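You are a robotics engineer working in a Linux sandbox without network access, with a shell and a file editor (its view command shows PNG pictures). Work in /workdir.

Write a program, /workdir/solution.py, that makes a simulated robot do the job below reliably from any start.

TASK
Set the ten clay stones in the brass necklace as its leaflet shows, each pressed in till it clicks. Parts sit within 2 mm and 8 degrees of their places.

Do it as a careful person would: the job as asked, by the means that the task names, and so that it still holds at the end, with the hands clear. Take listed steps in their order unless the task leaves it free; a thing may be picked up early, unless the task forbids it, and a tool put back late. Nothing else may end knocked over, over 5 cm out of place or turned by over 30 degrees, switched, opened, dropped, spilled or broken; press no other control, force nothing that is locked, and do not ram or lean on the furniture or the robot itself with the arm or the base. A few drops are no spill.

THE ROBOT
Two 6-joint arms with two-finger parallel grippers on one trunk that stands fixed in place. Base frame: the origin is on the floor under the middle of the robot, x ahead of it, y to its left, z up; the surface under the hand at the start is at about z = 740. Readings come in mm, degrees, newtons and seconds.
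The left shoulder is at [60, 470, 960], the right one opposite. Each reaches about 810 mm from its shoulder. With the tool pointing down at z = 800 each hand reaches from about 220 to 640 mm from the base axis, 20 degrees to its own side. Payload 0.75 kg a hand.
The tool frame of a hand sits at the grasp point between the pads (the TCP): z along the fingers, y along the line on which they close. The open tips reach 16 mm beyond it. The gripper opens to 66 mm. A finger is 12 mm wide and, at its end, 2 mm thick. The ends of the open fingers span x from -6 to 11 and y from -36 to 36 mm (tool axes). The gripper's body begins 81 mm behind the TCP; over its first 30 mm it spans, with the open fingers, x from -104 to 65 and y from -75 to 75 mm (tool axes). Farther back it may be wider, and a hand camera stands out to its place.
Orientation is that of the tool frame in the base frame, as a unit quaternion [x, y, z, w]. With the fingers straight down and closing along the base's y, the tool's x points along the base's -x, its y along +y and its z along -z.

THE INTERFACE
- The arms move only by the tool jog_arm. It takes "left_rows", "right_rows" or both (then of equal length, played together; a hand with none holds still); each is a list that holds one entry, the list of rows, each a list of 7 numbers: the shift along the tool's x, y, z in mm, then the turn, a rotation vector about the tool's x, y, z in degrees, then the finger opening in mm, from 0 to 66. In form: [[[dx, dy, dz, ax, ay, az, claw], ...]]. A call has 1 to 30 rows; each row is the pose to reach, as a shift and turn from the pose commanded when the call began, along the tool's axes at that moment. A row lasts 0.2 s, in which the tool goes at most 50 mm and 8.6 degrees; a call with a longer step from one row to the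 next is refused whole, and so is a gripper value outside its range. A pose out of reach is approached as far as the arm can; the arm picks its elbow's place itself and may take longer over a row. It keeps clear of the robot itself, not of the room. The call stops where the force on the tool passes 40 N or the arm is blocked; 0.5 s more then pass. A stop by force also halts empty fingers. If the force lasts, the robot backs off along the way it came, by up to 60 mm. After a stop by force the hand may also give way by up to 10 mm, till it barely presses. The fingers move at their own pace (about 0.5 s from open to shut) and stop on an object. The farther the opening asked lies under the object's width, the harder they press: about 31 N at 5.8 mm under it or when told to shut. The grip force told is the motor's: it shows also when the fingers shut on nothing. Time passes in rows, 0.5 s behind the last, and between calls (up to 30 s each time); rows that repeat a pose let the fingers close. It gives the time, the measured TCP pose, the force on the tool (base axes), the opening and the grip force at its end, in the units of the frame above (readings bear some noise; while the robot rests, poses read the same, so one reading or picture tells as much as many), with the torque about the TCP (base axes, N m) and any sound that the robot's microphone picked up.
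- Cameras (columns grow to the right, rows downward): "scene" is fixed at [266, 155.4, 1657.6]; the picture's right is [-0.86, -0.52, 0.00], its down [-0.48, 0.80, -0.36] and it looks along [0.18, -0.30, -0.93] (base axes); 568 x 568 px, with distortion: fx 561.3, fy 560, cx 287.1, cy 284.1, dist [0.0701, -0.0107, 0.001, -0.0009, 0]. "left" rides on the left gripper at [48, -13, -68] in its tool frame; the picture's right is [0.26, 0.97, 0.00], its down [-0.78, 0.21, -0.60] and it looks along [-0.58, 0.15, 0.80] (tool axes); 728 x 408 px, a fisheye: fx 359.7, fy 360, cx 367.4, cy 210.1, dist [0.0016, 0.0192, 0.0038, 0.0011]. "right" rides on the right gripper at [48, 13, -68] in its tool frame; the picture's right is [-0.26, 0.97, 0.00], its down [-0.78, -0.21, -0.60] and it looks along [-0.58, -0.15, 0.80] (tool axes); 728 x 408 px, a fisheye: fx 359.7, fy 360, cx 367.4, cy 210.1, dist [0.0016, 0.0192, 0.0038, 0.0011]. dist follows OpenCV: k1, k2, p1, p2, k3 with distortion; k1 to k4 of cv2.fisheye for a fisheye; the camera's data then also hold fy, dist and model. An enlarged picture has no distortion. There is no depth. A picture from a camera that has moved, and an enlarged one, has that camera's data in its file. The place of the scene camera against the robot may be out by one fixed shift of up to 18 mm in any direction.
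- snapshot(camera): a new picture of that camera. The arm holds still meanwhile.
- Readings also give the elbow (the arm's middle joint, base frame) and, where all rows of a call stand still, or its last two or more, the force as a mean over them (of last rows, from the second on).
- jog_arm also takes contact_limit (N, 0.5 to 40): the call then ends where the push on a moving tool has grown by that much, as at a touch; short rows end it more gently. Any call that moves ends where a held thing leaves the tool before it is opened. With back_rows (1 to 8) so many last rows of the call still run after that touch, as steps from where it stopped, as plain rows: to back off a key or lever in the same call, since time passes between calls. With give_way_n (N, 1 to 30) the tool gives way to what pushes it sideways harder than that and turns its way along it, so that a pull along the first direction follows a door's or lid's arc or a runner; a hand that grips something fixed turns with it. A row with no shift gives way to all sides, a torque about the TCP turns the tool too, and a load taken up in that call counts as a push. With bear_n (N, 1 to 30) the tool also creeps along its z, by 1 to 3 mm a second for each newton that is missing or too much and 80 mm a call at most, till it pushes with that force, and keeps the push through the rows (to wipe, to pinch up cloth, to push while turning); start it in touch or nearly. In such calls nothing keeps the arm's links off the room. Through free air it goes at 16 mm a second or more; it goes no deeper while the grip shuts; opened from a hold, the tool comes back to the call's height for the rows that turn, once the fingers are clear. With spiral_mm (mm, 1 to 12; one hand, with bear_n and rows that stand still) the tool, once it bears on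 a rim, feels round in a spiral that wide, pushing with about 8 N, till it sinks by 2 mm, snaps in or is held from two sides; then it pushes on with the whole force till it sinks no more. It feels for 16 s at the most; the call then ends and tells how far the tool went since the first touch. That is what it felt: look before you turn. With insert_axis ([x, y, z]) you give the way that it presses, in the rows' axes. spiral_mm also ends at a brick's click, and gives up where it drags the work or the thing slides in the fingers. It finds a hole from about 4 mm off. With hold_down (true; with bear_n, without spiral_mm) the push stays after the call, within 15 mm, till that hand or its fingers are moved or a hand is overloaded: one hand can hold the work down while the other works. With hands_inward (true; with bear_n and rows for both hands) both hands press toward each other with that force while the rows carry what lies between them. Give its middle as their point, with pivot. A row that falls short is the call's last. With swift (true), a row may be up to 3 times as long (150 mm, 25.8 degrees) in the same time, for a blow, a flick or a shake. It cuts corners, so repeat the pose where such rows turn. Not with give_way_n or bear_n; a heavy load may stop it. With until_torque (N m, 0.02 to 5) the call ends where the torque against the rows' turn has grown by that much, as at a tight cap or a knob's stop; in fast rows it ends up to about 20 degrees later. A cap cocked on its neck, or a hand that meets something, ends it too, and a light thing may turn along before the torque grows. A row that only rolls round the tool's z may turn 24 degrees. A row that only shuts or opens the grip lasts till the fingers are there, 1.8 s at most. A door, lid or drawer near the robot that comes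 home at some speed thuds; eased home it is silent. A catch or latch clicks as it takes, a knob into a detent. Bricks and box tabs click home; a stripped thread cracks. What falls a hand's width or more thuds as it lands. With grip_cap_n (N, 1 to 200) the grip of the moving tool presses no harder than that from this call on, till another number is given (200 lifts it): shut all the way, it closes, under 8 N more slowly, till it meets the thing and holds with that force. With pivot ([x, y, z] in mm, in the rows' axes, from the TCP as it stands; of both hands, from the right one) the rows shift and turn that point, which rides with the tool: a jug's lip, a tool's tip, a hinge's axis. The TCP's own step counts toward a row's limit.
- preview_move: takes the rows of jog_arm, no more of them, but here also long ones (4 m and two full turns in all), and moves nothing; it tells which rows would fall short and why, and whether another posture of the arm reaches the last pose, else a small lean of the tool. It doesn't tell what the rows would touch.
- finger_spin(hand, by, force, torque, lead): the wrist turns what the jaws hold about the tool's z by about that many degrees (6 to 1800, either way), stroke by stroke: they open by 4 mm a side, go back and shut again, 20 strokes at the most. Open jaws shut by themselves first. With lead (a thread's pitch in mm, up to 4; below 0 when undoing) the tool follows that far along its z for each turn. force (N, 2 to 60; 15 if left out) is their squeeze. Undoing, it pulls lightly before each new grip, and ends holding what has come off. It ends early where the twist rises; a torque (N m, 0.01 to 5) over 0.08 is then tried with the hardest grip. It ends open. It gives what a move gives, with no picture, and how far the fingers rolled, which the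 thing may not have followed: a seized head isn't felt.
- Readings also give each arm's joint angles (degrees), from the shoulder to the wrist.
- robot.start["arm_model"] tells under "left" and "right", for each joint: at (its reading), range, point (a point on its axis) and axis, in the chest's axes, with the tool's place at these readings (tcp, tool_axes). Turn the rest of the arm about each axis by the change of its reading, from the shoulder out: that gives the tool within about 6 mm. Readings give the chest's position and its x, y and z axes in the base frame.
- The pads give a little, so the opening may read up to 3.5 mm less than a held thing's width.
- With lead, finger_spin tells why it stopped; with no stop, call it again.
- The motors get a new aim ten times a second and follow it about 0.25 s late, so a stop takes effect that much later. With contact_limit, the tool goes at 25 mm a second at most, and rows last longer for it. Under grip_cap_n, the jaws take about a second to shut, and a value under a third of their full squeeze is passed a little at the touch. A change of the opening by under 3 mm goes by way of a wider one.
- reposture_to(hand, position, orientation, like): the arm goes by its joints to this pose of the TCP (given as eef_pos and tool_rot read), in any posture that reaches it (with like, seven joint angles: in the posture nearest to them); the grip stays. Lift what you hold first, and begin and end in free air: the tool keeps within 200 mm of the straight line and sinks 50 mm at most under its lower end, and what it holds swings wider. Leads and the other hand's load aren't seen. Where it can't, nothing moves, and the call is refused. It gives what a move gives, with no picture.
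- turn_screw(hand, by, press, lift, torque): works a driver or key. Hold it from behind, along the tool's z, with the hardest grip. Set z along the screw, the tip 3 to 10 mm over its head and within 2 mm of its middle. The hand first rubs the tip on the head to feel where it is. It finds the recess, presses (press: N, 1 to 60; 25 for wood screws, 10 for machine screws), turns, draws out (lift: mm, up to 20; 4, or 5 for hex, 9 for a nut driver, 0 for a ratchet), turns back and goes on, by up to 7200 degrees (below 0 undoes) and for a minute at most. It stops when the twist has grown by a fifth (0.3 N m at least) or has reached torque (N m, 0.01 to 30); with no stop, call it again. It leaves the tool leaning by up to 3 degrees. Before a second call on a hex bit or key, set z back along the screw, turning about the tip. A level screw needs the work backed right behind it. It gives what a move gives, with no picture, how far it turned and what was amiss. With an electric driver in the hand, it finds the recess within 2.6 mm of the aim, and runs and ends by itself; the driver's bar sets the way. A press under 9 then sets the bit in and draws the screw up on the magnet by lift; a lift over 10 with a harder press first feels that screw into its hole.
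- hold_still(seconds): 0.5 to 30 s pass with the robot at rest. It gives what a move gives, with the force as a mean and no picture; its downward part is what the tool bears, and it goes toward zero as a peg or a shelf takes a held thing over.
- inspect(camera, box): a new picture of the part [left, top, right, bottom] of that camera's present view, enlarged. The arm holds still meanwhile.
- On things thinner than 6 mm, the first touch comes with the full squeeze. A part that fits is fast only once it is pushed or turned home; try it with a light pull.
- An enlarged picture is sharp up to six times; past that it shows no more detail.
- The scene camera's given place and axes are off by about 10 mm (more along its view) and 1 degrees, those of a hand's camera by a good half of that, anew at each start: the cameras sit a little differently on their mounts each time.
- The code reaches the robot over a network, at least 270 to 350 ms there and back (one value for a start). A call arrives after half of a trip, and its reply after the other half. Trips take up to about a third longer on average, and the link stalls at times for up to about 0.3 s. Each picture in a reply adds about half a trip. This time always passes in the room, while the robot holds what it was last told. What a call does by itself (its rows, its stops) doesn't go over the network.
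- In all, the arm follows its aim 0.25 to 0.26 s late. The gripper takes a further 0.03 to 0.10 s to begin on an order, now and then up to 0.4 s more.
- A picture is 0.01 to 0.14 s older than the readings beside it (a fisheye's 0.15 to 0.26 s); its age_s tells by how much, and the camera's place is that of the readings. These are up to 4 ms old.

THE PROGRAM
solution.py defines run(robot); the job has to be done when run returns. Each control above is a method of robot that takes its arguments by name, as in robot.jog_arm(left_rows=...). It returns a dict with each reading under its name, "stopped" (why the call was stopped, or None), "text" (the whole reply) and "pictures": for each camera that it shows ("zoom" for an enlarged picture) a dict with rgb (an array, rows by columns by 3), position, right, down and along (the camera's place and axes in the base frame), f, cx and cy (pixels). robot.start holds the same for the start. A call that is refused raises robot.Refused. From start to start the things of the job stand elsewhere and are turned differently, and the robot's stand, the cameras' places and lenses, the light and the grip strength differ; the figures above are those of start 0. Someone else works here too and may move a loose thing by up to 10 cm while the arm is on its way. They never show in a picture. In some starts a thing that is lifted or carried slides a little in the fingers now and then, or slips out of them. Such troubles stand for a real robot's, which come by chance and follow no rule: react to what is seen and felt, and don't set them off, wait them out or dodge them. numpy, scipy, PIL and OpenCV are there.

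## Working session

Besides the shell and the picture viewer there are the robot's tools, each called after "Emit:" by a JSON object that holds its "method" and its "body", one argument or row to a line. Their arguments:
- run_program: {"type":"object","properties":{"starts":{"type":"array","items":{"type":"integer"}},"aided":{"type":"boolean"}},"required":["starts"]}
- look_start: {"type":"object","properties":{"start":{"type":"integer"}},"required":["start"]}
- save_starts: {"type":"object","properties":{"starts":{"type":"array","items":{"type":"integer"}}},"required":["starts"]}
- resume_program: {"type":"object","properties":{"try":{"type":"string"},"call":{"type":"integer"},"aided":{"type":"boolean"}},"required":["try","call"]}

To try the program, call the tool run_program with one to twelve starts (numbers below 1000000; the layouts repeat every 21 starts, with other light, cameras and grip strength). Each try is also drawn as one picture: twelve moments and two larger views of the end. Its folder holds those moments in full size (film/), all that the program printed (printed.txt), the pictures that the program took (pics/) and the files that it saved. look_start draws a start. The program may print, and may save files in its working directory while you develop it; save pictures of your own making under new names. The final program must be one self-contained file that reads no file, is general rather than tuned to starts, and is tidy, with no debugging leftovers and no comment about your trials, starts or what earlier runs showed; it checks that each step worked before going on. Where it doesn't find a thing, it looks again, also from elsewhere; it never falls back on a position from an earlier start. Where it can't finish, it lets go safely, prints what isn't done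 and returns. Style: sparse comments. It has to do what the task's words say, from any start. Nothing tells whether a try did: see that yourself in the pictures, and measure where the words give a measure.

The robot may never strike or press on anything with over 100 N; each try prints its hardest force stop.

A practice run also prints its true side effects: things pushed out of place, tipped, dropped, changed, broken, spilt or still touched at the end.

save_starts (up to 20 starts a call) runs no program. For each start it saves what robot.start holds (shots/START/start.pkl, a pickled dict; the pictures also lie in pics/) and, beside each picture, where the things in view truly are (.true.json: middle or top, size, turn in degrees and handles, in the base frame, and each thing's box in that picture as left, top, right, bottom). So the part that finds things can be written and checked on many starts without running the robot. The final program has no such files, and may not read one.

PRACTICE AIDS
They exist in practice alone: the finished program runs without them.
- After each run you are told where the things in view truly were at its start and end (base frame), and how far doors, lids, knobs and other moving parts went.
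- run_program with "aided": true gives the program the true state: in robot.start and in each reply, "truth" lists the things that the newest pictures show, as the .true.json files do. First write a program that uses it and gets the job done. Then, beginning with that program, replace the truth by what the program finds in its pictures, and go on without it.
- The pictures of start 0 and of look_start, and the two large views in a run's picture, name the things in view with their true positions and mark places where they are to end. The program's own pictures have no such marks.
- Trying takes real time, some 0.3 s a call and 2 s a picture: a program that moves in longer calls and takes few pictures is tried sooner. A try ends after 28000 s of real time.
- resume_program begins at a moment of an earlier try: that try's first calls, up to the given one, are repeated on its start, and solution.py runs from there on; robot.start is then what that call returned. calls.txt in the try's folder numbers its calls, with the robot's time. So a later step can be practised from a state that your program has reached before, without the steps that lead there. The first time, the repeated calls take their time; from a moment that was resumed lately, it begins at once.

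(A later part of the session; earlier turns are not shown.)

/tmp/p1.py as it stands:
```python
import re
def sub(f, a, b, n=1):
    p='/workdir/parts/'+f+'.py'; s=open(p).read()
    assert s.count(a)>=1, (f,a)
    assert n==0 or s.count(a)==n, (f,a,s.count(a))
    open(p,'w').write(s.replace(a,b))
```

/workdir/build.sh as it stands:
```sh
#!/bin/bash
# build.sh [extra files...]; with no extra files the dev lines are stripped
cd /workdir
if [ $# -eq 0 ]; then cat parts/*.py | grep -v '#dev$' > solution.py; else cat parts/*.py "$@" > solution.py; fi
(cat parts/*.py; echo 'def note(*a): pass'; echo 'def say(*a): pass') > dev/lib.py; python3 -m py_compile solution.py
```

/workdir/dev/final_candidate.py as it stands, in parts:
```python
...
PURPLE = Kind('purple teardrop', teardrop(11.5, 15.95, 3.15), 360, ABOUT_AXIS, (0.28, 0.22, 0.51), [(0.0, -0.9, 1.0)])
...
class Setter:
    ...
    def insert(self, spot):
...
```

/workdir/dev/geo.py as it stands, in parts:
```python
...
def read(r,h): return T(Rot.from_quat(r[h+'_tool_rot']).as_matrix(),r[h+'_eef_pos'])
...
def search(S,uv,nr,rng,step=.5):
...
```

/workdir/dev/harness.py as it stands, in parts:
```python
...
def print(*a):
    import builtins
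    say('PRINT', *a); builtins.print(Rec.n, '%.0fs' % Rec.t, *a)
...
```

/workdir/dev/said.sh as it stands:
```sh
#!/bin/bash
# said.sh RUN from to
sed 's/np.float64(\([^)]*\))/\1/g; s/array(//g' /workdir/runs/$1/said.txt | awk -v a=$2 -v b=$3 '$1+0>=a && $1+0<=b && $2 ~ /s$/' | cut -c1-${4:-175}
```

Emit:
{"method": "run_program", "body": {
  "starts": [222,223,224,225,226,227,228,229,230,231,238,245]
}}

```text
start 222: the program ran to its end; ended at 534 s after 346 calls; force stops 0; side effects: none; picture: runs/037_start222/film.png
truly, at the start (base frame, mm): large daisy stone middle [283.0, -315.0, 745.0], turned 58.0 degrees; small daisy stone middle [314.0, 237.0, 745.0], turned 130.0 degrees; small daisy stone middle [335.0, 171.0, 745.0], turned 177.0 degrees; square pink stone middle [303.0, 114.0, 745.0], turned -117.0 degrees; square pink stone middle [329.0, -206.0, 745.0], turned 52.0 degrees; oval teal stone middle [392.0, 106.0, 745.0], turned -84.0 degrees; oval teal stone middle [444.0, -212.0, 745.0], turned -110.0 degrees; round yellow stone middle [486.0, 201.0, 745.0], turned -117.0 degrees; round yellow stone middle [531.0, -295.0, 745.0], turned 172.0 degrees; purple teardrop stone middle [541.0, 141.0, 745.0], turned 96.0 degrees; brass necklace middle [394.0, -40.0, 753.0], turned -90.0 degrees; setting pad middle [395.0, -40.0, 745.0], turned -90.0 degrees; die disc middle [425.0, 300.0, 757.0], turned -90.0 degrees; brass piston middle [335.0, 305.0, 748.0], turned -90.0 degrees; die rest middle [425.0, 300.0, 747.0], turned -90.0 degrees; necklace leaflet middle [699.0, -128.0, 873.0], turned -91.0 degrees
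truly, at the end (base frame, mm): large daisy stone middle [347.0, -37.0, 757.0], turned 86.0 degrees; small daisy stone middle [358.0, -74.0, 757.0], turned -94.0 degrees; small daisy stone middle [363.0, -3.0, 757.0], turned 122.0 degrees; square pink stone middle [387.0, 21.0, 757.0], turned 175.0 degrees; square pink stone middle [377.0, -101.0, 757.0], turned 85.0 degrees; oval teal stone middle [417.0, 29.0, 757.0], turned -92.0 degrees; oval teal stone middle [405.0, -114.0, 757.0], turned -90.0 degrees; round yellow stone middle [444.0, 28.0, 757.0], turned -98.0 degrees; round yellow stone middle [432.0, -117.0, 757.0], turned 59.0 degrees; purple teardrop stone middle [307.0, -34.0, 757.0], turned -94.0 degrees; extruder nozzle middle [365.0, 360.0, 749.0], turned -90.0 degrees; brass piston middle [335.0, 305.0, 748.0], turned -90.0 degrees; extruder stand middle [425.0, 485.0, 765.0], turned -90.0 degrees; die disc middle [425.0, 300.0, 757.0], turned -90.0 degrees; die rest middle [425.0, 300.0, 747.0], turned -90.0 degrees; extruder barrel middle [495.0, 355.0, 783.0], turned -90.0 degrees
293 456s Trying again: the purple teardrop stone did not click.
302 468s Trying again: the purple teardrop stone did not click.
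310 478s Trying again: the grip on the purple teardrop stone failed.
346 534s All ten stones are set.

start 223: the program ran to its end; ended at 514 s after 312 calls; force stops 0; side effects: none; picture: runs/037_start223/film.png
truly, at the start (base frame, mm): large daisy stone middle [325.0, -167.0, 745.0], turned -138.0 degrees; small daisy stone middle [599.0, 116.0, 745.0], turned -7.0 degrees; small daisy stone middle [322.0, -101.0, 745.0], turned 98.0 degrees; square pink stone middle [433.0, 169.0, 745.0], turned -80.0 degrees; square pink stone middle [448.0, -216.0, 745.0], turned 105.0 degrees; oval teal stone middle [539.0, 150.0, 745.0], turned -132.0 degrees; oval teal stone middle [357.0, -265.0, 745.0], turned -152.0 degrees; round yellow stone middle [499.0, 220.0, 745.0], turned 125.0 degrees; round yellow stone middle [324.0, -47.0, 745.0], turned 61.0 degrees; purple teardrop stone middle [630.0, 231.0, 745.0], turned -172.0 degrees; brass necklace middle [494.0, -40.0, 753.0], turned -90.0 degrees; setting pad middle [495.0, -40.0, 745.0], turned -90.0 degrees; brass piston middle [435.0, 305.0, 748.0], turned -90.0 degrees
truly, at the end (base frame, mm): large daisy stone middle [450.0, -40.0, 757.0], turned -45.0 degrees; small daisy stone middle [464.0, -5.0, 757.0], turned -90.0 degrees; small daisy stone middle [463.0, -76.0, 757.0], turned 126.0 degrees; square pink stone middle [485.0, 20.0, 757.0], turned 89.0 degrees; square pink stone middle [484.0, -101.0, 757.0], turned 89.0 degrees; oval teal stone middle [515.0, 31.0, 757.0], turned -91.0 degrees; oval teal stone middle [513.0, -113.0, 757.0], turned -93.0 degrees; round yellow stone middle [542.0, 32.0, 757.0], turned 71.0 degrees; round yellow stone middle [540.0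, -114.0, 757.0], turned -19.0 degrees; purple teardrop stone middle [409.0, -40.0, 757.0], turned -91.0 degrees; extruder nozzle middle [465.0, 360.0, 749.0], turned -90.0 degrees; brass piston middle [435.0, 305.0, 748.0], turned -90.0 degrees; extruder stand middle [525.0, 485.0, 765.0], turned -90.0 degrees; die disc middle [525.0, 300.0, 757.0], turned -90.0 degrees; die rest middle [525.0, 300.0, 747.0], turned -90.0 degrees; extruder barrel middle [595.0, 355.0, 783.0], turned -90.0 degrees
312 514s All ten stones are set.

start 224: the program ran to its end; ended at 520 s after 313 calls; force stops 0; side effects: none; picture: runs/037_start224/film.png
truly, at the start (base frame, mm): large daisy stone middle [545.0, 127.0, 745.0], turned -27.0 degrees; small daisy stone middle [434.0, 105.0, 745.0], turned -92.0 degrees; small daisy stone middle [614.0, -251.0, 745.0], turned 12.0 degrees; square pink stone middle [514.0, 259.0, 745.0], turned 78.0 degrees; square pink stone middle [636.0, 125.0, 745.0], turned -2.0 degrees; oval teal stone middle [481.0, 161.0, 745.0], turned 143.0 degrees; oval teal stone middle [539.0, -291.0, 745.0], turned -17.0 degrees; round yellow stone middle [638.0, 205.0, 745.0], turned 40.0 degrees; round yellow stone middle [410.0, -238.0, 745.0], turned -48.0 degrees; purple teardrop stone middle [538.0, 213.0, 745.0], turned -116.0 degrees; label stand middle [545.0, 823.0, 771.0], turned -90.0 degrees; extruder stand middle [575.0, 485.0, 765.0], turned -90.0 degrees; pink mailer right inner wall middle [493.0, 913.0, 741.0], turned to -0.0 degrees (shut 90.0, open 0.0); pink mailer right wall top middle [493.0, 944.0, 741.0], turned to -0.0 degrees (shut 90.0, open 0.0); pink mailer right front ear middle [415.0,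 984.0, 741.0], turned to -0.0 degrees (shut 90.0, open 0.0); pink mailer right outer wall middle [493.0, 975.0, 741.0], turned to -0.0 degrees (shut 90.0, open 0.0)
truly, at the end (base frame, mm): large daisy stone middle [496.0, -46.0, 757.0], turned -84.0 degrees; small daisy stone middle [508.0, -10.0, 757.0], turned -15.0 degrees; small daisy stone middle [511.0, -81.0, 757.0], turned 55.0 degrees; square pink stone middle [533.0, -105.0, 757.0], turned 4.0 degrees; square pink stone middle [528.0, 16.0, 757.0], turned -87.0 degrees; oval teal stone middle [557.0, 29.0, 757.0], turned 91.0 degrees; oval teal stone middle [563.0, -115.0, 757.0], turned -87.0 degrees; round yellow stone middle [584.0, 31.0, 757.0], turned 4.0 degrees; round yellow stone middle [590.0, -115.0, 757.0], turned -136.0 degrees; purple teardrop stone middle [456.0, -47.0, 757.0], turned -88.0 degrees; brass piston middle [485.0, 305.0, 748.0], turned -90.0 degrees; extruder nozzle middle [515.0, 360.0, 749.0], turned -90.0 degrees; extruder stand middle [575.0, 485.0, 765.0], turned -90.0 degrees; die disc middle [575.0, 300.0, 757.0], turned -90.0 degrees; die rest middle [575.0, 300.0, 747.0], turned -90.0 degrees; extruder barrel middle [645.0, 355.0, 783.0], turned -90.0 degrees
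truly, parts that move: pink mailer right inner wall turns from 90 (shut) to 0 (open) degrees: -0 at the start, -0 to -0 on the way, -0 at the end; pink mailer right wall top turns from 90 (shut) to 0 (open) degrees: -0 at the start, -0 to -0 on the way, -0 at the end; pink mailer right front ear turns from 90 (shut) to 0 (open) degrees: -0 at the start, -0 to -0 on the way, -0 at the end; pink mailer right outer wall turns from 90 (shut) to 0 (open) degrees: -0 at the start, -0 to -0 on the way, -0 at the end
313 520s All ten stones are set.

start 225: the program ran to its end; ended at 466 s after 297 calls; force stops 0; side effects: none; picture: runs/037_start225/film.png
truly, at the start (base frame, mm): large daisy stone middle [507.0, -306.0, 745.0], turned -62.0 degrees; small daisy stone middle [368.0, 159.0, 745.0], turned 93.0 degrees; small daisy stone middle [256.0, -250.0, 745.0], turned -8.0 degrees; square pink stone middle [208.0, -75.0, 745.0], turned 170.0 degrees; square pink stone middle [364.0, -252.0, 745.0], turned -44.0 degrees; oval teal stone middle [482.0, 238.0, 745.0], turned 103.0 degrees; oval teal stone middle [321.0, -213.0, 745.0], turned -79.0 degrees; round yellow stone middle [389.0, 104.0, 745.0], turned -7.0 degrees; round yellow stone middle [465.0, -196.0, 745.0], turned 19.0 degrees; purple teardrop stone middle [470.0, 136.0, 745.0], turned 161.0 degrees; brass necklace middle [394.0, -40.0, 753.0], turned -90.0 degrees; setting pad middle [395.0, -40.0, 745.0], turned -90.0 degrees; necklace leaflet middle [664.0, -4.0, 873.0], turned -100.0 degrees; brass piston middle [335.0, 305.0, 748.0], turned -90.0 degrees; die disc middle [425.0, 300.0, 757.0], turned -90.0 degrees; die rest middle [425.0, 300.0, 747.0], turned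 -90.0 degrees
truly, at the end (base frame, mm): large daisy stone middle [351.0, -41.0, 757.0], turned -135.0 degrees; small daisy stone middle [364.0, -6.0, 757.0], turned 53.0 degrees; small daisy stone middle [363.0, -77.0, 757.0], turned 52.0 degrees; square pink stone middle [386.0, 19.0, 757.0], turned 89.0 degrees; square pink stone middle [384.0, -102.0, 757.0], turned -2.0 degrees; oval teal stone middle [416.0, 30.0, 757.0], turned 88.0 degrees; oval teal stone middle [413.0, -114.0, 757.0], turned -91.0 degrees; round yellow stone middle [443.0, 31.0, 757.0], turned 21.0 degrees; round yellow stone middle [440.0, -116.0, 757.0], turned 9.0 degrees; purple teardrop stone middle [310.0, -40.0, 757.0], turned -91.0 degrees; extruder nozzle middle [365.0, 360.0, 749.0], turned -90.0 degrees; brass piston middle [335.0, 305.0, 748.0], turned -90.0 degrees; extruder stand middle [425.0, 485.0, 765.0], turned -90.0 degrees; die disc middle [425.0, 300.0, 757.0], turned -90.0 degrees; die rest middle [425.0, 300.0, 747.0], turned -90.0 degrees; extruder barrel middle [495.0, 355.0, 783.0], turned -90.0 degrees
297 466s All ten stones are set.

start 226: the program ran to its end; ended at 460 s after 295 calls; force stops 0; side effects: none; picture: runs/037_start226/film.png
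truly, at the start (base frame, mm): large daisy stone middle [429.0, -350.0, 745.0], turned -111.0 degrees; small daisy stone middle [359.0, 158.0, 745.0], turned -112.0 degrees; small daisy stone middle [320.0, -295.0, 745.0], turned -64.0 degrees; square pink stone middle [274.0, 249.0, 745.0], turned 109.0 degrees; square pink stone middle [514.0, -213.0, 745.0], turned 18.0 degrees; oval teal stone middle [523.0, 164.0, 745.0], turned -90.0 degrees; oval teal stone middle [243.0, -61.0, 745.0], turned 143.0 degrees; round yellow stone middle [408.0, 140.0, 745.0], turned -132.0 degrees; round yellow stone middle [512.0, -296.0, 745.0], turned 51.0 degrees; purple teardrop stone middle [245.0, 141.0, 745.0], turned -162.0 degrees; brass necklace middle [394.0, -40.0, 753.0], turned -90.0 degrees; setting pad middle [395.0, -40.0, 745.0], turned -90.0 degrees; necklace leaflet middle [685.0, -46.0, 873.0], turned -90.0 degrees; die disc middle [425.0, 300.0, 757.0], turned -90.0 degrees; brass piston middle [335.0, 305.0, 748.0], turned -90.0 degrees; die rest middle [425.0, 300.0, 747.0], turned -90.0 degrees
truly, at the end (base frame, mm): large daisy stone middle [350.0, -40.0, 757.0], turned -89.0 degrees; small daisy stone middle [363.0, -4.0, 757.0], turned -161.0 degrees; small daisy stone middle [364.0, -76.0, 757.0], turned -17.0 degrees; square pink stone middle [384.0, 21.0, 757.0], turned 1.0 degrees; square pink stone middle [386.0, -101.0, 757.0], turned 0.0 degrees; oval teal stone middle [413.0, 32.0, 757.0], turned -90.0 degrees; oval teal stone middle [415.0, -111.0, 757.0], turned 90.0 degrees; round yellow stone middle [440.0, 34.0, 757.0], turned -131.0 degrees; round yellow stone middle [442.0, -112.0, 757.0], turned -56.0 degrees; purple teardrop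 stone middle [310.0, -41.0, 757.0], turned -88.0 degrees; extruder nozzle middle [365.0, 360.0, 749.0], turned -90.0 degrees; brass piston middle [335.0, 305.0, 748.0], turned -90.0 degrees; extruder stand middle [425.0, 485.0, 765.0], turned -90.0 degrees; die disc middle [425.0, 300.0, 757.0], turned -90.0 degrees; die rest middle [425.0, 300.0, 747.0], turned -90.0 degrees; extruder barrel middle [495.0, 355.0, 783.0], turned -90.0 degrees
295 460s All ten stones are set.

start 227: the program ran to its end; ended at 497 s after 302 calls; force stops 0; side effects: none; picture: runs/037_start227/film.png
truly, at the start (base frame, mm): large daisy stone middle [477.0, -188.0, 745.0], turned -156.0 degrees; small daisy stone middle [376.0, 105.0, 745.0], turned 65.0 degrees; small daisy stone middle [558.0, -198.0, 745.0], turned -65.0 degrees; square pink stone middle [377.0, 197.0, 745.0], turned 89.0 degrees; square pink stone middle [297.0, -35.0, 745.0], turned -92.0 degrees; oval teal stone middle [314.0, 149.0, 745.0], turned 116.0 degrees; oval teal stone middle [285.0, -139.0, 745.0], turned -150.0 degrees; round yellow stone middle [430.0, 112.0, 745.0], turned 29.0 degrees; round yellow stone middle [283.0, -243.0, 745.0], turned -80.0 degrees; purple teardrop stone middle [518.0, 165.0, 745.0], turned -30.0 degrees; brass necklace middle [444.0, -40.0, 753.0], turned -90.0 degrees; setting pad middle [445.0, -40.0, 745.0], turned -90.0 degrees; brass piston middle [385.0, 305.0, 748.0], turned -90.0 degrees; die disc middle [475.0, 300.0, 757.0], turned -90.0 degrees; die rest middle [475.0, 300.0, 747.0], turned -90.0 degrees; extruder nozzle middle [415.0, 360.0, 749.0], turned -90.0 degrees
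truly, at the end (base frame, mm): large daisy stone middle [401.0, -38.0, 757.0], turned -133.0 degrees; small daisy stone middle [413.0, -2.0, 757.0], turned -18.0 degrees; small daisy stone middle [415.0, -74.0, 757.0], turned -90.0 degrees; square pink stone middle [434.0, 23.0, 757.0], turned -89.0 degrees; square pink stone middle [437.0, -98.0, 757.0], turned -89.0 degrees; oval teal stone middle [463.0, 35.0, 757.0], turned -89.0 degrees; oval teal stone middle [466.0, -109.0, 757.0], turned 92.0 degrees; round yellow stone middle [490.0, 37.0, 757.0], turned 101.0 degrees; round yellow stone middle [493.0, -109.0, 757.0], turned 20.0 degrees; purple teardrop stone middle [360.0, -39.0, 757.0], turned -88.0 degrees; extruder nozzle middle [415.0, 360.0, 749.0], turned -90.0 degrees; brass piston middle [385.0, 305.0, 748.0], turned -90.0 degrees; extruder stand middle [475.0, 485.0, 765.0], turned -90.0 degrees; die disc middle [475.0, 300.0, 757.0], turned -90.0 degrees; die rest middle [475.0, 300.0, 747.0], turned -90.0 degrees; extruder barrel middle [545.0, 355.0, 783.0], turned -90.0 degrees
302 496s All ten stones are set.

start 228: the program ran to its end; ended at 449 s after 290 calls; force stops 0; side effects: none; picture: runs/037_start228/film.png
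truly, at the start (base frame, mm): large daisy stone middle [405.0, 89.0, 745.0], turned 134.0 degrees; small daisy stone middle [281.0, 66.0, 745.0], turned 9.0 degrees; small daisy stone middle [285.0, -163.0, 745.0], turned -104.0 degrees; square pink stone middle [494.0, 60.0, 745.0], turned 170.0 degrees; square pink stone middle [399.0, -383.0, 745.0], turned 15.0 degrees; oval teal stone middle [337.0, 86.0, 745.0], turned -76.0 degrees; oval teal stone middle [473.0, -234.0, 745.0], turned 54.0 degrees; round yellow stone middle [565.0, 87.0, 745.0], turned 55.0 degrees; round yellow stone middle [416.0, -277.0, 745.0], turned 78.0 degrees; purple teardrop stone middle [290.0, 1.0, 745.0], turned 16.0 degrees; brass necklace middle [444.0, -90.0, 753.0], turned -90.0 degrees; setting pad middle [445.0, -90.0, 745.0], turned -90.0 degrees; brass piston middle [385.0, 255.0, 748.0], turned -90.0 degrees; die disc middle [475.0, 250.0, 757.0], turned -90.0 degrees; die rest middle [475.0, 250.0, 747.0], turned -90.0 degrees; extruder nozzle middle [415.0, 310.0, 749.0], turned -90.0 degrees
truly, at the end (base frame, mm): large daisy stone middle [400.0, -89.0, 757.0], turned 178.0 degrees; small daisy stone middle [413.0, -54.0, 757.0], turned -18.0 degrees; small daisy stone middle [413.0, -125.0, 757.0], turned -90.0 degrees; square pink stone middle [435.0, -28.0, 757.0], turned 90.0 degrees; square pink stone middle [435.0, -150.0, 757.0], turned 0.0 degrees; oval teal stone middle [464.0, -17.0, 757.0], turned -87.0 degrees; oval teal stone middle [464.0, -161.0, 757.0], turned 90.0 degrees; round yellow stone middle [491.0, -16.0, 757.0], turned 92.0 degrees; round yellow stone middle [491.0, -162.0, 757.0], turned 78.0 degrees; purple teardrop stone middle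 [360.0, -89.0, 757.0], turned -90.0 degrees; extruder nozzle middle [415.0, 310.0, 749.0], turned -90.0 degrees; extruder stand middle [475.0, 435.0, 765.0], turned -90.0 degrees; brass piston middle [385.0, 255.0, 748.0], turned -90.0 degrees; die disc middle [475.0, 250.0, 757.0], turned -90.0 degrees; die rest middle [475.0, 250.0, 747.0], turned -90.0 degrees; brass necklace middle [444.0, -89.0, 753.0], turned -90.0 degrees
290 449s All ten stones are set.

start 229: the program ran to its end; ended at 466 s after 298 calls; force stops 0; side effects: none; picture: runs/037_start229/film.png
truly, at the start (base frame, mm): large daisy stone middle [410.0, -344.0, 745.0], turned 24.0 degrees; small daisy stone middle [298.0, 261.0, 745.0], turned -120.0 degrees; small daisy stone middle [469.0, -325.0, 745.0], turned -80.0 degrees; square pink stone middle [454.0, 118.0, 745.0], turned 177.0 degrees; square pink stone middle [229.0, -148.0, 745.0], turned 119.0 degrees; oval teal stone middle [226.0, -33.0, 745.0], turned -175.0 degrees; oval teal stone middle [322.0, -232.0, 745.0], turned 131.0 degrees; round yellow stone middle [271.0, 159.0, 745.0], turned 131.0 degrees; round yellow stone middle [491.0, -222.0, 745.0], turned -65.0 degrees; purple teardrop stone middle [377.0, 171.0, 745.0], turned -49.0 degrees; brass necklace middle [394.0, -40.0, 753.0], turned -90.0 degrees; setting pad middle [395.0, -40.0, 745.0], turned -90.0 degrees; brass piston middle [335.0, 305.0, 748.0], turned -90.0 degrees; die disc middle [425.0, 300.0, 757.0], turned -90.0 degrees; die rest middle [425.0, 300.0, 747.0], turned -90.0 degrees; necklace leaflet middle [707.0, -81.0, 873.0], turned -102.0 degrees
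truly, at the end (base frame, mm): large daisy stone middle [350.0, -42.0, 757.0], turned 46.0 degrees; small daisy stone middle [363.0, -6.0, 757.0], turned 126.0 degrees; small daisy stone middle [363.0, -78.0, 757.0], turned -18.0 degrees; square pink stone middle [384.0, 19.0, 757.0], turned 90.0 degrees; square pink stone middle [384.0, -103.0, 757.0], turned 180.0 degrees; oval teal stone middle [414.0, 30.0, 757.0], turned 91.0 degrees; oval teal stone middle [413.0, -114.0, 757.0], turned 90.0 degrees; round yellow stone middle [441.0, 31.0, 757.0], turned 21.0 degrees; round yellow stone middle [440.0, -115.0, 757.0], turned -101.0 degrees; purple teardrop stone middle [309.0, -42.0, 757.0], turned -94.0 degrees; extruder nozzle middle [365.0, 360.0, 749.0], turned -90.0 degrees; brass piston middle [335.0, 305.0, 748.0], turned -90.0 degrees; extruder stand middle [425.0, 485.0, 765.0], turned -90.0 degrees; die disc middle [425.0, 300.0, 757.0], turned -90.0 degrees; die rest middle [425.0, 300.0, 747.0], turned -90.0 degrees; extruder barrel middle [495.0, 355.0, 783.0], turned -90.0 degrees
298 465s All ten stones are set.

start 230: the program ran to its end; ended at 495 s after 330 calls; force stops 0; side effects: none; picture: runs/037_start230/film.png
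truly, at the start (base frame, mm): large daisy stone middle [567.0, -291.0, 745.0], turned -49.0 degrees; small daisy stone middle [336.0, -203.0, 745.0], turned 107.0 degrees; small daisy stone middle [424.0, -235.0, 745.0], turned 127.0 degrees; square pink stone middle [398.0, 103.0, 745.0], turned 58.0 degrees; square pink stone middle [511.0, -189.0, 745.0], turned -51.0 degrees; oval teal stone middle [341.0, -114.0, 745.0], turned 63.0 degrees; oval teal stone middle [339.0, -283.0, 745.0], turned 166.0 degrees; round yellow stone middle [333.0, 21.0, 745.0], turned -119.0 degrees; round yellow stone middle [480.0, -243.0, 745.0], turned 63.0 degrees; purple teardrop stone middle [406.0, 195.0, 745.0], turned -160.0 degrees; brass necklace middle [494.0, -40.0, 753.0], turned -90.0 degrees; setting pad middle [495.0, -40.0, 745.0], turned -90.0 degrees; brass piston middle [435.0, 305.0, 748.0], turned -90.0 degrees; die disc middle [525.0, 300.0, 757.0], turned -90.0 degrees; die rest middle [525.0, 300.0, 747.0], turned -90.0 degrees; extruder nozzle middle [465.0, 360.0, 749.0], turned -90.0 degrees
truly, at the end (base frame, mm): large daisy stone middle [451.0, -44.0, 757.0], turned -1.0 degrees; small daisy stone middle [465.0, -8.0, 757.0], turned -165.0 degrees; small daisy stone middle [464.0, -80.0, 757.0], turned -163.0 degrees; square pink stone middle [487.0, 16.0, 757.0], turned -91.0 degrees; square pink stone middle [485.0, -105.0, 757.0], turned -92.0 degrees; oval teal stone middle [517.0, 27.0, 757.0], turned 88.0 degrees; oval teal stone middle [513.0, -117.0, 757.0], turned -91.0 degrees; round yellow stone middle [544.0, 27.0, 757.0], turned -147.0 degrees; round yellow stone middle [540.0, -119.0, 757.0], turned 9.0 degrees; purple teardrop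 stone middle [411.0, -43.0, 757.0], turned -91.0 degrees; extruder nozzle middle [465.0, 360.0, 749.0], turned -90.0 degrees; brass piston middle [435.0, 305.0, 748.0], turned -90.0 degrees; extruder stand middle [525.0, 485.0, 765.0], turned -90.0 degrees; die disc middle [525.0, 300.0, 757.0], turned -90.0 degrees; die rest middle [525.0, 300.0, 747.0], turned -90.0 degrees; extruder barrel middle [595.0, 355.0, 783.0], turned -90.0 degrees
102 163s Trying again: the small daisy stone lies askew on its setting.
330 495s All ten stones are set.

start 231: the program ran to its end; ended at 502 s after 305 calls; force stops 0; side effects: none; picture: runs/037_start231/film.png
truly, at the start (base frame, mm): large daisy stone middle [587.0, -229.0, 745.0], turned 96.0 degrees; small daisy stone middle [587.0, 185.0, 745.0], turned -99.0 degrees; small daisy stone middle [424.0, -257.0, 745.0], turned -103.0 degrees; square pink stone middle [475.0, 174.0, 745.0], turned -114.0 degrees; square pink stone middle [454.0, 124.0, 745.0], turned -145.0 degrees; oval teal stone middle [564.0, 118.0, 745.0], turned -68.0 degrees; oval teal stone middle [626.0, -277.0, 745.0], turned 24.0 degrees; round yellow stone middle [647.0, 111.0, 745.0], turned 113.0 degrees; round yellow stone middle [382.0, -246.0, 745.0], turned -62.0 degrees; purple teardrop stone middle [525.0, -246.0, 745.0], turned -21.0 degrees; brass necklace middle [544.0, -40.0, 753.0], turned -90.0 degrees; setting pad middle [545.0, -40.0, 745.0], turned -90.0 degrees; brass piston middle [485.0, 305.0, 748.0], turned -90.0 degrees; die disc middle [575.0, 300.0, 757.0], turned -90.0 degrees; die rest middle [575.0, 300.0, 747.0], turned -90.0 degrees
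truly, at the end (base frame, mm): large daisy stone middle [498.0, -40.0, 757.0], turned 137.0 degrees; small daisy stone middle [511.0, -4.0, 757.0], turned -88.0 degrees; small daisy stone middle [512.0, -75.0, 757.0], turned 127.0 degrees; square pink stone middle [535.0, -100.0, 757.0], turned -178.0 degrees; square pink stone middle [532.0, 22.0, 757.0], turned 1.0 degrees; oval teal stone middle [560.0, 33.0, 757.0], turned -88.0 degrees; oval teal stone middle [564.0, -110.0, 757.0], turned 91.0 degrees; round yellow stone middle [587.0, 35.0, 757.0], turned 123.0 degrees; round yellow stone middle [591.0, -111.0, 757.0], turned 20.0 degrees; purple teardrop stone middle [458.0, -41.0, 757.0], turned -88.0 degrees; brass piston middle [485.0, 305.0, 748.0], turned -90.0 degrees; extruder nozzle middle [515.0, 360.0, 749.0], turned -90.0 degrees; extruder stand middle [575.0, 485.0, 765.0], turned -90.0 degrees; die disc middle [575.0, 300.0, 757.0], turned -90.0 degrees; die rest middle [575.0, 300.0, 747.0], turned -90.0 degrees; extruder barrel middle [645.0, 355.0, 783.0], turned -90.0 degrees
174 292s Trying again: the teal oval stone is not where it was.
305 502s All ten stones are set.

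start 238: the program ran to its end; ended at 665 s after 416 calls; force stops 0; side effects: none; picture: runs/037_start238/film.png
truly, at the start (base frame, mm): large daisy stone middle [369.0, -204.0, 745.0], turned 102.0 degrees; small daisy stone middle [379.0, 220.0, 745.0], turned 35.0 degrees; small daisy stone middle [398.0, -318.0, 745.0], turned -120.0 degrees; square pink stone middle [368.0, 131.0, 745.0], turned 60.0 degrees; square pink stone middle [447.0, 164.0, 745.0], turned 95.0 degrees; oval teal stone middle [459.0, 223.0, 745.0], turned -167.0 degrees; oval teal stone middle [510.0, 142.0, 745.0], turned -22.0 degrees; round yellow stone middle [654.0, -92.0, 745.0], turned -51.0 degrees; round yellow stone middle [345.0, -148.0, 745.0], turned 180.0 degrees; purple teardrop stone middle [615.0, 162.0, 745.0], turned 81.0 degrees; brass necklace middle [494.0, -40.0, 753.0], turned -90.0 degrees; setting pad middle [495.0, -40.0, 745.0], turned -90.0 degrees; brass piston middle [435.0, 305.0, 748.0], turned -90.0 degrees
truly, at the end (base frame, mm): large daisy stone middle [454.0, -36.0, 757.0], turned -177.0 degrees; small daisy stone middle [466.0, 0.0, 757.0], turned -158.0 degrees; small daisy stone middle [469.0, -71.0, 757.0], turned -87.0 degrees; square pink stone middle [492.0, -95.0, 757.0], turned 97.0 degrees; square pink stone middle [486.0, 27.0, 757.0], turned -177.0 degrees; oval teal stone middle [522.0, -104.0, 757.0], turned 91.0 degrees; oval teal stone middle [514.0, 39.0, 757.0], turned 93.0 degrees; round yellow stone middle [541.0, 42.0, 757.0], turned -48.0 degrees; round yellow stone middle [549.0, -104.0, 757.0], turned -123.0 degrees; purple teardrop stone middle [414.0, -38.0, 757.0], turned -85.0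 degrees; extruder nozzle middle [465.0, 360.0, 749.0], turned -90.0 degrees; brass piston middle [435.0, 305.0, 748.0], turned -90.0 degrees; extruder stand middle [525.0, 485.0, 765.0], turned -90.0 degrees; die disc middle [525.0, 300.0, 757.0], turned -90.0 degrees; die rest middle [525.0, 300.0, 747.0], turned -90.0 degrees; extruder barrel middle [595.0, 355.0, 783.0], turned -90.0 degrees
115 201s Trying again: the small daisy stone is not where it was.
236 388s Trying again: the teal oval stone lies askew on its setting.
331 527s Trying again: the yellow round stone is not where it was.
416 664s All ten stones are set.

start 245: the program ran to its end; ended at 526 s after 318 calls; force stops 0; side effects: none; picture: runs/037_start245/film.png
truly, at the start (base frame, mm): large daisy stone middle [545.0, 127.0, 745.0], turned -27.0 degrees; small daisy stone middle [434.0, 105.0, 745.0], turned -92.0 degrees; small daisy stone middle [614.0, -251.0, 745.0], turned 12.0 degrees; square pink stone middle [514.0, 259.0, 745.0], turned 78.0 degrees; square pink stone middle [636.0, 125.0, 745.0], turned -2.0 degrees; oval teal stone middle [481.0, 161.0, 745.0], turned 143.0 degrees; oval teal stone middle [539.0, -291.0, 745.0], turned -17.0 degrees; round yellow stone middle [638.0, 205.0, 745.0], turned 40.0 degrees; round yellow stone middle [410.0, -238.0, 745.0], turned -48.0 degrees; purple teardrop stone middle [538.0, 213.0, 745.0], turned -116.0 degrees; brass necklace middle [544.0, -40.0, 753.0], turned -90.0 degrees; brass piston middle [485.0, 305.0, 748.0], turned -90.0 degrees; setting pad middle [545.0, -40.0, 745.0], turned -90.0 degrees; die disc middle [575.0, 300.0, 757.0], turned -90.0 degrees; die rest middle [575.0, 300.0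, 747.0], turned -90.0 degrees; extruder nozzle middle [515.0, 360.0, 749.0], turned -90.0 degrees
truly, at the end (base frame, mm): large daisy stone middle [499.0, -40.0, 757.0], turned -91.0 degrees; small daisy stone middle [513.0, -4.0, 757.0], turned -18.0 degrees; small daisy stone middle [511.0, -76.0, 757.0], turned 54.0 degrees; square pink stone middle [532.0, -101.0, 757.0], turned -93.0 degrees; square pink stone middle [535.0, 20.0, 757.0], turned -2.0 degrees; oval teal stone middle [564.0, 31.0, 757.0], turned 88.0 degrees; oval teal stone middle [561.0, -113.0, 757.0], turned -91.0 degrees; round yellow stone middle [591.0, 32.0, 757.0], turned -15.0 degrees; round yellow stone middle [588.0, -115.0, 757.0], turned -130.0 degrees; purple teardrop stone middle [458.0, -39.0, 757.0], turned -91.0 degrees; brass piston middle [485.0, 305.0, 748.0], turned -90.0 degrees; extruder nozzle middle [515.0, 360.0, 749.0], turned -90.0 degrees; extruder stand middle [575.0, 485.0, 765.0], turned -90.0 degrees; die disc middle [575.0, 300.0, 757.0], turned -90.0 degrees; die rest middle [575.0, 300.0, 747.0], turned -90.0 degrees; extruder barrel middle [645.0, 355.0, 783.0], turned -90.0 degrees
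318 526s All ten stones are set.
```

```bash
cd /workdir; dev/said.sh 037_start222 274 345 170 | grep -v " held "
```

```text
274 432s rel [ 1.    1.14  5.69 -0.01  0.34  0.07] neck 58 0.83 [ 0.21  0.08  0.08 -0.04 -0.04  0.09]
276 434s rel [-0.41 -0.73  5.16 -0.55  0.56  0.11] neck 60 0.91 [ 0.32  0.13 -0.36 -0.08 -0.02  0.09]
278 436s rel [-0.44 -0.99  4.67 -0.62  0.54 -0.15] neck 60 0.87 [ 0.37  0.16 -0.15 -0.08 -0.01  0.  ]
280 439s rel [-0.39 -1.09  4.52 -0.62  0.54 -0.19] neck 61 0.88 [ 0.44  0.22 -0.18 -0.07 -0.02  0.04]
282 442s rel [-0.37 -1.24  4.43 -0.64  0.54 -0.18] neck 61 0.9 [ 0.44  0.24 -0.17 -0.06 -0.03  0.02]
284 444s rel [-0.3  -1.13  4.34 -0.34  0.5   0.23] neck 61 0.91 [ 0.29 -0.14  0.14 -0.08 -0.01 -0.48]
287 448s seated (98, 1.0, [-0.31, -0.82,  2.22, -0.32, -1.54,  6.88])) neck 170 0.82 [-1.85  0.63  0.03  0.04 -0.21 -5.21]
290 453s    !! snap None 
290 453s press 8 [6.5, -16.1, 1.4] [1.02 0.5  1.78]
291 454s    !! pop None 
293 456s seated (77, 1.0, [-0.62, -0.46,  1.11, -0.11, -0.47,  4.73])) neck 244 0.89 [-0.24  0.25 -0.05  0.15 -0.38 -0.21]
293 456s PRINT Trying again: the purple teardrop stone did not click.
294 458s hop purple teardrop 9 left cost 0.1 333 0 0 9
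296 460s seated (75, 1.0, [-0.75, -0.29,  0.92,  0.18,  0.24,  5.21])) neck 290 0.93 [-0.03 -0.54 -0.1  -0.4  -0.26 -0.19]
298 464s    !! snap None 
299 466s press 8 [3.2, -5.3, 18.8] [-0.88  0.06  1.5 ]
300 467s    !! pop None 
302 468s seated (75, 1.0, [-0.53, -0.26,  0.84,  0.4 ,  0.21,  4.69])) neck 298 0.92 [ 0.53  0.02 -0.12 -0.34 -0.22 -0.02]
302 468s PRINT Trying again: the purple teardrop stone did not click.
303 471s hop purple teardrop 9 left cost 0.1 333 0 0 9
305 472s stones [('purpl', 304.7, -36.9, 751.5, -1.2, 0.0)]
307 474s pick 74 1.0 [-0.07 -0.05  0.33 -0.02 -0.02 -0.04] miss [-1.32  1.13 -3.29 -0.03 -0.15  0.13] h 3.3
309 476s pick 73 1.0 [-0.07  0.06  0.32 -0.01 -0.04 -0.06] miss [ 0.56 -0.39  0.72  0.47  0.3   0.04] h -0.7
310 478s width 26.8 22.999124230475942
310 478s PRINT Trying again: the grip on the purple teardrop stone failed.
312 481s hop purple teardrop 9 right cost 0.1 27 0 0 9
316 493s stones [('purpl', 304.7, -37.0, 751.3, -2.5, 0.0)]
318 495s pick 73 1.0 [ 0.27  0.03 -0.27 -0.   -0.02  0.05] miss [-1.46 -0.73 -0.94  0.29 -0.19  0.12] h 0.9
319 496s width 21.6 22.99912423047594
321 499s rel [ 1.89  3.57 25.55  0.57 -0.16 -1.04] neck 117 0.91 [-0.78 -1.72 -1.13 -0.03 -0.05  0.93]
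323 500s rel [-0.85  0.58  9.21 -0.24  0.66 -0.11] neck 94 0.88 [-0.18  0.07 -0.89 -0.04 -0.05  0.45]
325 502s rel [ 0.94 -1.08  7.98 -0.66  0.2  -0.08] neck 85 0.91 [-0.03  0.3  -0.76 -0.02 -0.07  0.39]
327 504s rel [-1.03 -1.51  5.58 -0.82  0.7  -0.25] neck 90 0.94 [-0.13  0.06 -0.44  0.02 -0.05  0.31]
329 506s rel [-0.86 -1.11  6.35 -0.86  0.77  0.06] neck 89 0.92 [-0.11  0.44 -0.47  0.01 -0.07  0.27]
331 508s rel [ 1.09  0.11  6.87 -0.65  0.32  0.17] neck 94 0.89 [ 0.08  0.1  -0.37 -0.01 -0.09  0.17]
333 511s rel [ 0.84  2.37  4.98 -0.1   0.38  0.1 ] neck 94 0.87 [-0.01  0.03 -0.16  0.01 -0.08  0.12]
335 513s rel [-0.18 -0.09  3.08 -0.64  0.65  0.55] neck 95 0.9 [ 0.38  0.63 -0.27  0.06 -0.11 -0.32]
338 516s seated (120, 1.0, [-0.14,  0.1 ,  2.24, -0.12,  0.36,  0.04])) neck 234 0.9 [ 0.32  0.74 -0.33  0.22 -0.37 -0.22]
340 520s    !! snap None 
341 522s press 8 [-2.2, -3.3, 18.1] [ 0.4  -0.09  1.94]
342 523s SET 9 ['snap', 'pop', 'snap', 'pop', 'snap']
344 527s necklace right (744, 0.95) [394.18 -45.    -5.28]
344 527s review 0 (192, 1.0, [-0.  ,  0.01,  0.04, -0.31, -0.31,  0.02]))
344 527s review 1 (120, 1.0, [ 0.03, -0.12, -0.13,  0.34, -0.02, -0.45]))
344 527s review 2 (120, 1.0, [-0.1 ,  0.08, -0.09,  0.04,  0.11, -0.3 ]))
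344 527s review 3 (62, 0.97, [ 0.12,  0.09,  0.04, -0.15,  0.11,  0.29]))
344 527s review 4 (63, 1.0, [ 0.07,  0.04, -0.18,  0.02,  0.02,  0.16]))
344 527s review 5 (65, 1.0, [ 0.  ,  0.18, -0.05,  0.05, -0.05,  3.16]))
344 527s review 6 (67, 1.0, [-0.13,  0.03, -0.14, -0.03, -0.06,  3.04]))
344 527s review 7 (58, 0.87, [ 0.16,  0.07,  0.14, -0.  ,  0.01,  0.  ]))
344 527s review 8 (66, 1.0, [ 0.1 ,  0.  , -0.09, -0.06, -0.02,  0.  ]))
344 527s review 9 (58, 0.89, [ 0.02, -0.34, -0.05, -0.05, -0.13,  0.61]))
```

```bash
cd /workdir; cat > dev/t60.py <<'E'
import glob, re, numpy as np
rows=[]
for f in sorted(glob.glob('runs/0*/said.txt')):
    if int(f[5:8])<17: continue
    L=[l.replace('array(','') for l in open(f).read().split('\n') if re.match(r'\d+ \d+s ',l)]
    kind=None; cur=None
    for l in L:
        w=l.split()
        if w[2]=='hop': kind=w[3]
        if w[2]=='seated' and '[' in l:
            v=[float(x) for x in re.search(r'\[(.*?)\]',l).group(1).split(',')]
            if cur is None: cur=dict(f=f[5:-9],n=int(w[0]),kind=kind,v=v,ev=[],pressed=False)
        if cur is not None:
            if w[2]=='!!': cur['ev']+=re.findall('snap|pop',l)
            if w[2]=='press': cur['pressed']=True
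            if w[2] in('SET','PRINT'):
                cur['end']=w[2]=='SET'; cur['why']=l[-30:]; rows.append(cur); cur=None
for k in ('large','small','pink','teal','yellow','purple'):
    R=[r for r in rows if r['kind']==k and r['pressed']]
    y=np.array([abs(r['v'][5]) for r in R]); ok=np.array([r['end'] for r in R])
    print(k,len(R),[(f'{a}-{b}',int(((y>=a)&(y<b)).sum()),int(((y>=a)&(y<b)&~ok).sum())) for a,b in ((0,1),(1,2),(2,3),(3,4),(4,6),(6,10))])
for r in rows:
    if r['pressed'] and (not r['end'] or (abs(r['v'][5])>3 and r['kind']!='yellow')): print(r['f'],r['n'],r['kind'],r['v'],r['ev'],r['end'])
E
python3 dev/t60.py
```

```text
large 90 [('0-1', 87, 0), ('1-2', 2, 0), ('2-3', 1, 0), ('3-4', 0, 0), ('4-6', 0, 0), ('6-10', 0, 0)]
small 180 [('0-1', 156, 0), ('1-2', 16, 0), ('2-3', 5, 0), ('3-4', 3, 0), ('4-6', 0, 0), ('6-10', 0, 0)]
pink 181 [('0-1', 164, 1), ('1-2', 11, 0), ('2-3', 4, 0), ('3-4', 1, 0), ('4-6', 1, 0), ('6-10', 0, 0)]
teal 180 [('0-1', 131, 0), ('1-2', 28, 0), ('2-3', 10, 0), ('3-4', 7, 0), ('4-6', 4, 0), ('6-10', 0, 0)]
yellow 178 [('0-1', 178, 0), ('1-2', 0, 0), ('2-3', 0, 0), ('3-4', 0, 0), ('4-6', 0, 0), ('6-10', 0, 0)]
purple 94 [('0-1', 75, 1), ('1-2', 8, 0), ('2-3', 4, 0), ('3-4', 1, 0), ('4-6', 5, 3), ('6-10', 1, 1)]
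018_start46 206 teal [0.34, 0.03, 1.88, -0.33, -0.23, -4.47] ['snap'] True
019_start105 212 teal [0.16, -0.38, 1.91, 0.01, -0.39, -4.65] ['snap'] True
019_start119 191 teal [-0.82, -0.04, 2.07, 0.47, 0.94, 3.41] ['snap'] True
019_start45 209 teal [0.25, -0.3, 1.9, 0.3, -0.61, -3.05] ['snap'] True
019_start70 129 pink [-0.13, -0.0, 2.2, -0.51, -0.4, 4.72] ['snap'] True
019_start70 241 teal [-0.56, 0.04, 1.81, -0.02, 0.54, 3.85] ['snap'] True
019_start76 157 pink [0.02, -0.18, 1.92, 0.01, 0.2, 0.36] [] False
019_start91 226 teal [-0.27, 0.31, 2.01, 0.28, 0.1, 3.91] ['snap'] True
020_start54 83 small [-0.4, -0.17, 1.0, 0.73, -0.15, 3.75] ['snap'] True
020_start54 325 purple [-0.37, -0.2, 1.34, 0.33, -0.58, -0.17] [] False
020_start59 208 teal [0.53, -0.18, 1.75, 0.38, -0.35, 3.13] ['snap'] True
020_start65 201 teal [0.55, -0.16, 1.81, 0.2, -0.33, -4.04] ['snap'] True
020_start67 181 teal [-0.29, 0.3, 1.84, 0.24, -0.3, -3.55] ['snap'] True
021_start66 92 small [-0.08, -0.18, 1.02, -0.24, -0.98, 3.69] ['snap'] True
021_start79 102 small [-0.12, -0.15, 0.94, 0.04, -0.46, 3.16] ['snap'] True
035_start1040 307 purple [-0.71, 0.01, 2.49, 0.05, 0.39, -3.2] ['snap'] True
035_start141 306 purple [-0.29, 0.58, 2.41, 1.2, -0.5, -5.96] ['snap', 'pop'] False
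035_start141 315 purple [-0.52, 0.52, 0.96, 0.2, 0.1, -4.16] ['snap', 'pop'] False
035_start141 326 purple [-0.35, 0.3, 0.66, -0.38, 0.15, -4.1] ['snap'] True
036_start220 189 teal [-0.84, 0.11, 1.91, -0.3, 0.64, -4.02] ['snap'] True
037_start222 179 teal [-0.45, -0.11, 1.99, 0.34, 0.51, 3.92] ['snap'] True
037_start222 287 purple [-0.31, -0.82, 2.22, -0.32, -1.54, 6.88] ['snap', 'pop'] False
037_start222 296 purple [-0.75, -0.29, 0.92, 0.18, 0.24, 5.21] ['snap', 'pop'] False
037_start229 290 purple [-0.54, 0.25, 1.97, 0.16, 0.23, -4.01] ['snap'] True
037_start238 214 pink [-0.14, -0.81, 2.26, -0.74, -0.03, 3.44] ['snap'] True
```

```bash
cd /workdir; cat > /tmp/p_t.py <<'E'
import sys; sys.path.insert(0,'/tmp')
from p1 import sub
sub('80_job', "< (5 if stone.kind.petal_length else 9))", "< (3.5 if stone.kind is PURPLE else 5))")
E
python3 /tmp/p_t.py; ./build.sh; md5sum solution.py; cp solution.py dev/final_candidate2.py; diff dev/final_candidate.py solution.py; awk 'length>120' solution.py | wc -l; grep -n "say(\|note(\|#dev" solution.py
```

```text
99974e19ca54f4db71afa8b85d3ee9d0  solution.py
621c621
<         self.push = reply[self.side + '_wrist_force'][2]
---
>         self.push, self.elbow = reply[self.side + '_wrist_force'][2], reply[self.side + '_joint angles'][3]
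784a785,798
>     def unfold(self):
>         """Bends a straight arm. The elbow folds the right way only if the outstretched wrist dips first."""
>         for _ in range(5):
>             if self.elbow > self.bend + 8:
>                 return
>             pose = self.fk(self.joints)
>             outward = self.wrist(pose) / norm(self.wrist(pose))
>             downward = np.cross(outward, np.cross(outward, (0, 0, 1)))
>             shift = 8 * outward + 32 * downward if self.elbow < self.bend + 0.5 else 20 * (downward - outward)
>             row = [*shift @ pose[:3, :3], 0, 0, 0, self.opening]
>             self.take(self.robot.jog_arm(**{self.side + '_rows': [[row, row]]}))
>             self.aim = self.joints + self.slack[(1, 0, 1, 1, 0, 1), range(6)]
>         raise Trouble(f'the {self.side} elbow did not bend')
> 
1060a1075,1076
>             arm.unfold()
>         for arm in self.arms:
1171a1188
> HIGHER_GRIP = 1.2
1214c1231
<                 and abs(wrap(yaw_of(offset), stone.kind.period)) < (5 if stone.kind.petal_length else 9))
---
>                 and abs(wrap(yaw_of(offset), stone.kind.period)) < (3.5 if stone.kind is PURPLE else 5))
1286a1304
>             stone.grip_lift = HIGHER_GRIP * (arm.width > width)
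1369c1387
<         self.stone.grip_lift = 1.2 - self.stone.grip_lift
---
>         self.stone.grip_lift = HIGHER_GRIP - self.stone.grip_lift
1436c1454,1455
<             stone.jammed = firm and self.against_seat(stone, index)[2, 3] > (0.35 if stone.kind.petal_length else 1.4)
---
>             proud = self.against_seat(stone, index)[2, 3] > (0.35 if stone.kind.petal_length else 1.4)
>             stone.jammed = firm and proud or bench.clicks[self.heard:].count('pop') > 1
1511c1530,1534
<         self.bench.prepare()
---
>         try:
>             self.bench.prepare()
>         except Trouble as trouble:
>             print(f'Trying again: {trouble}.')
>             self.bench.prepare()
0
```

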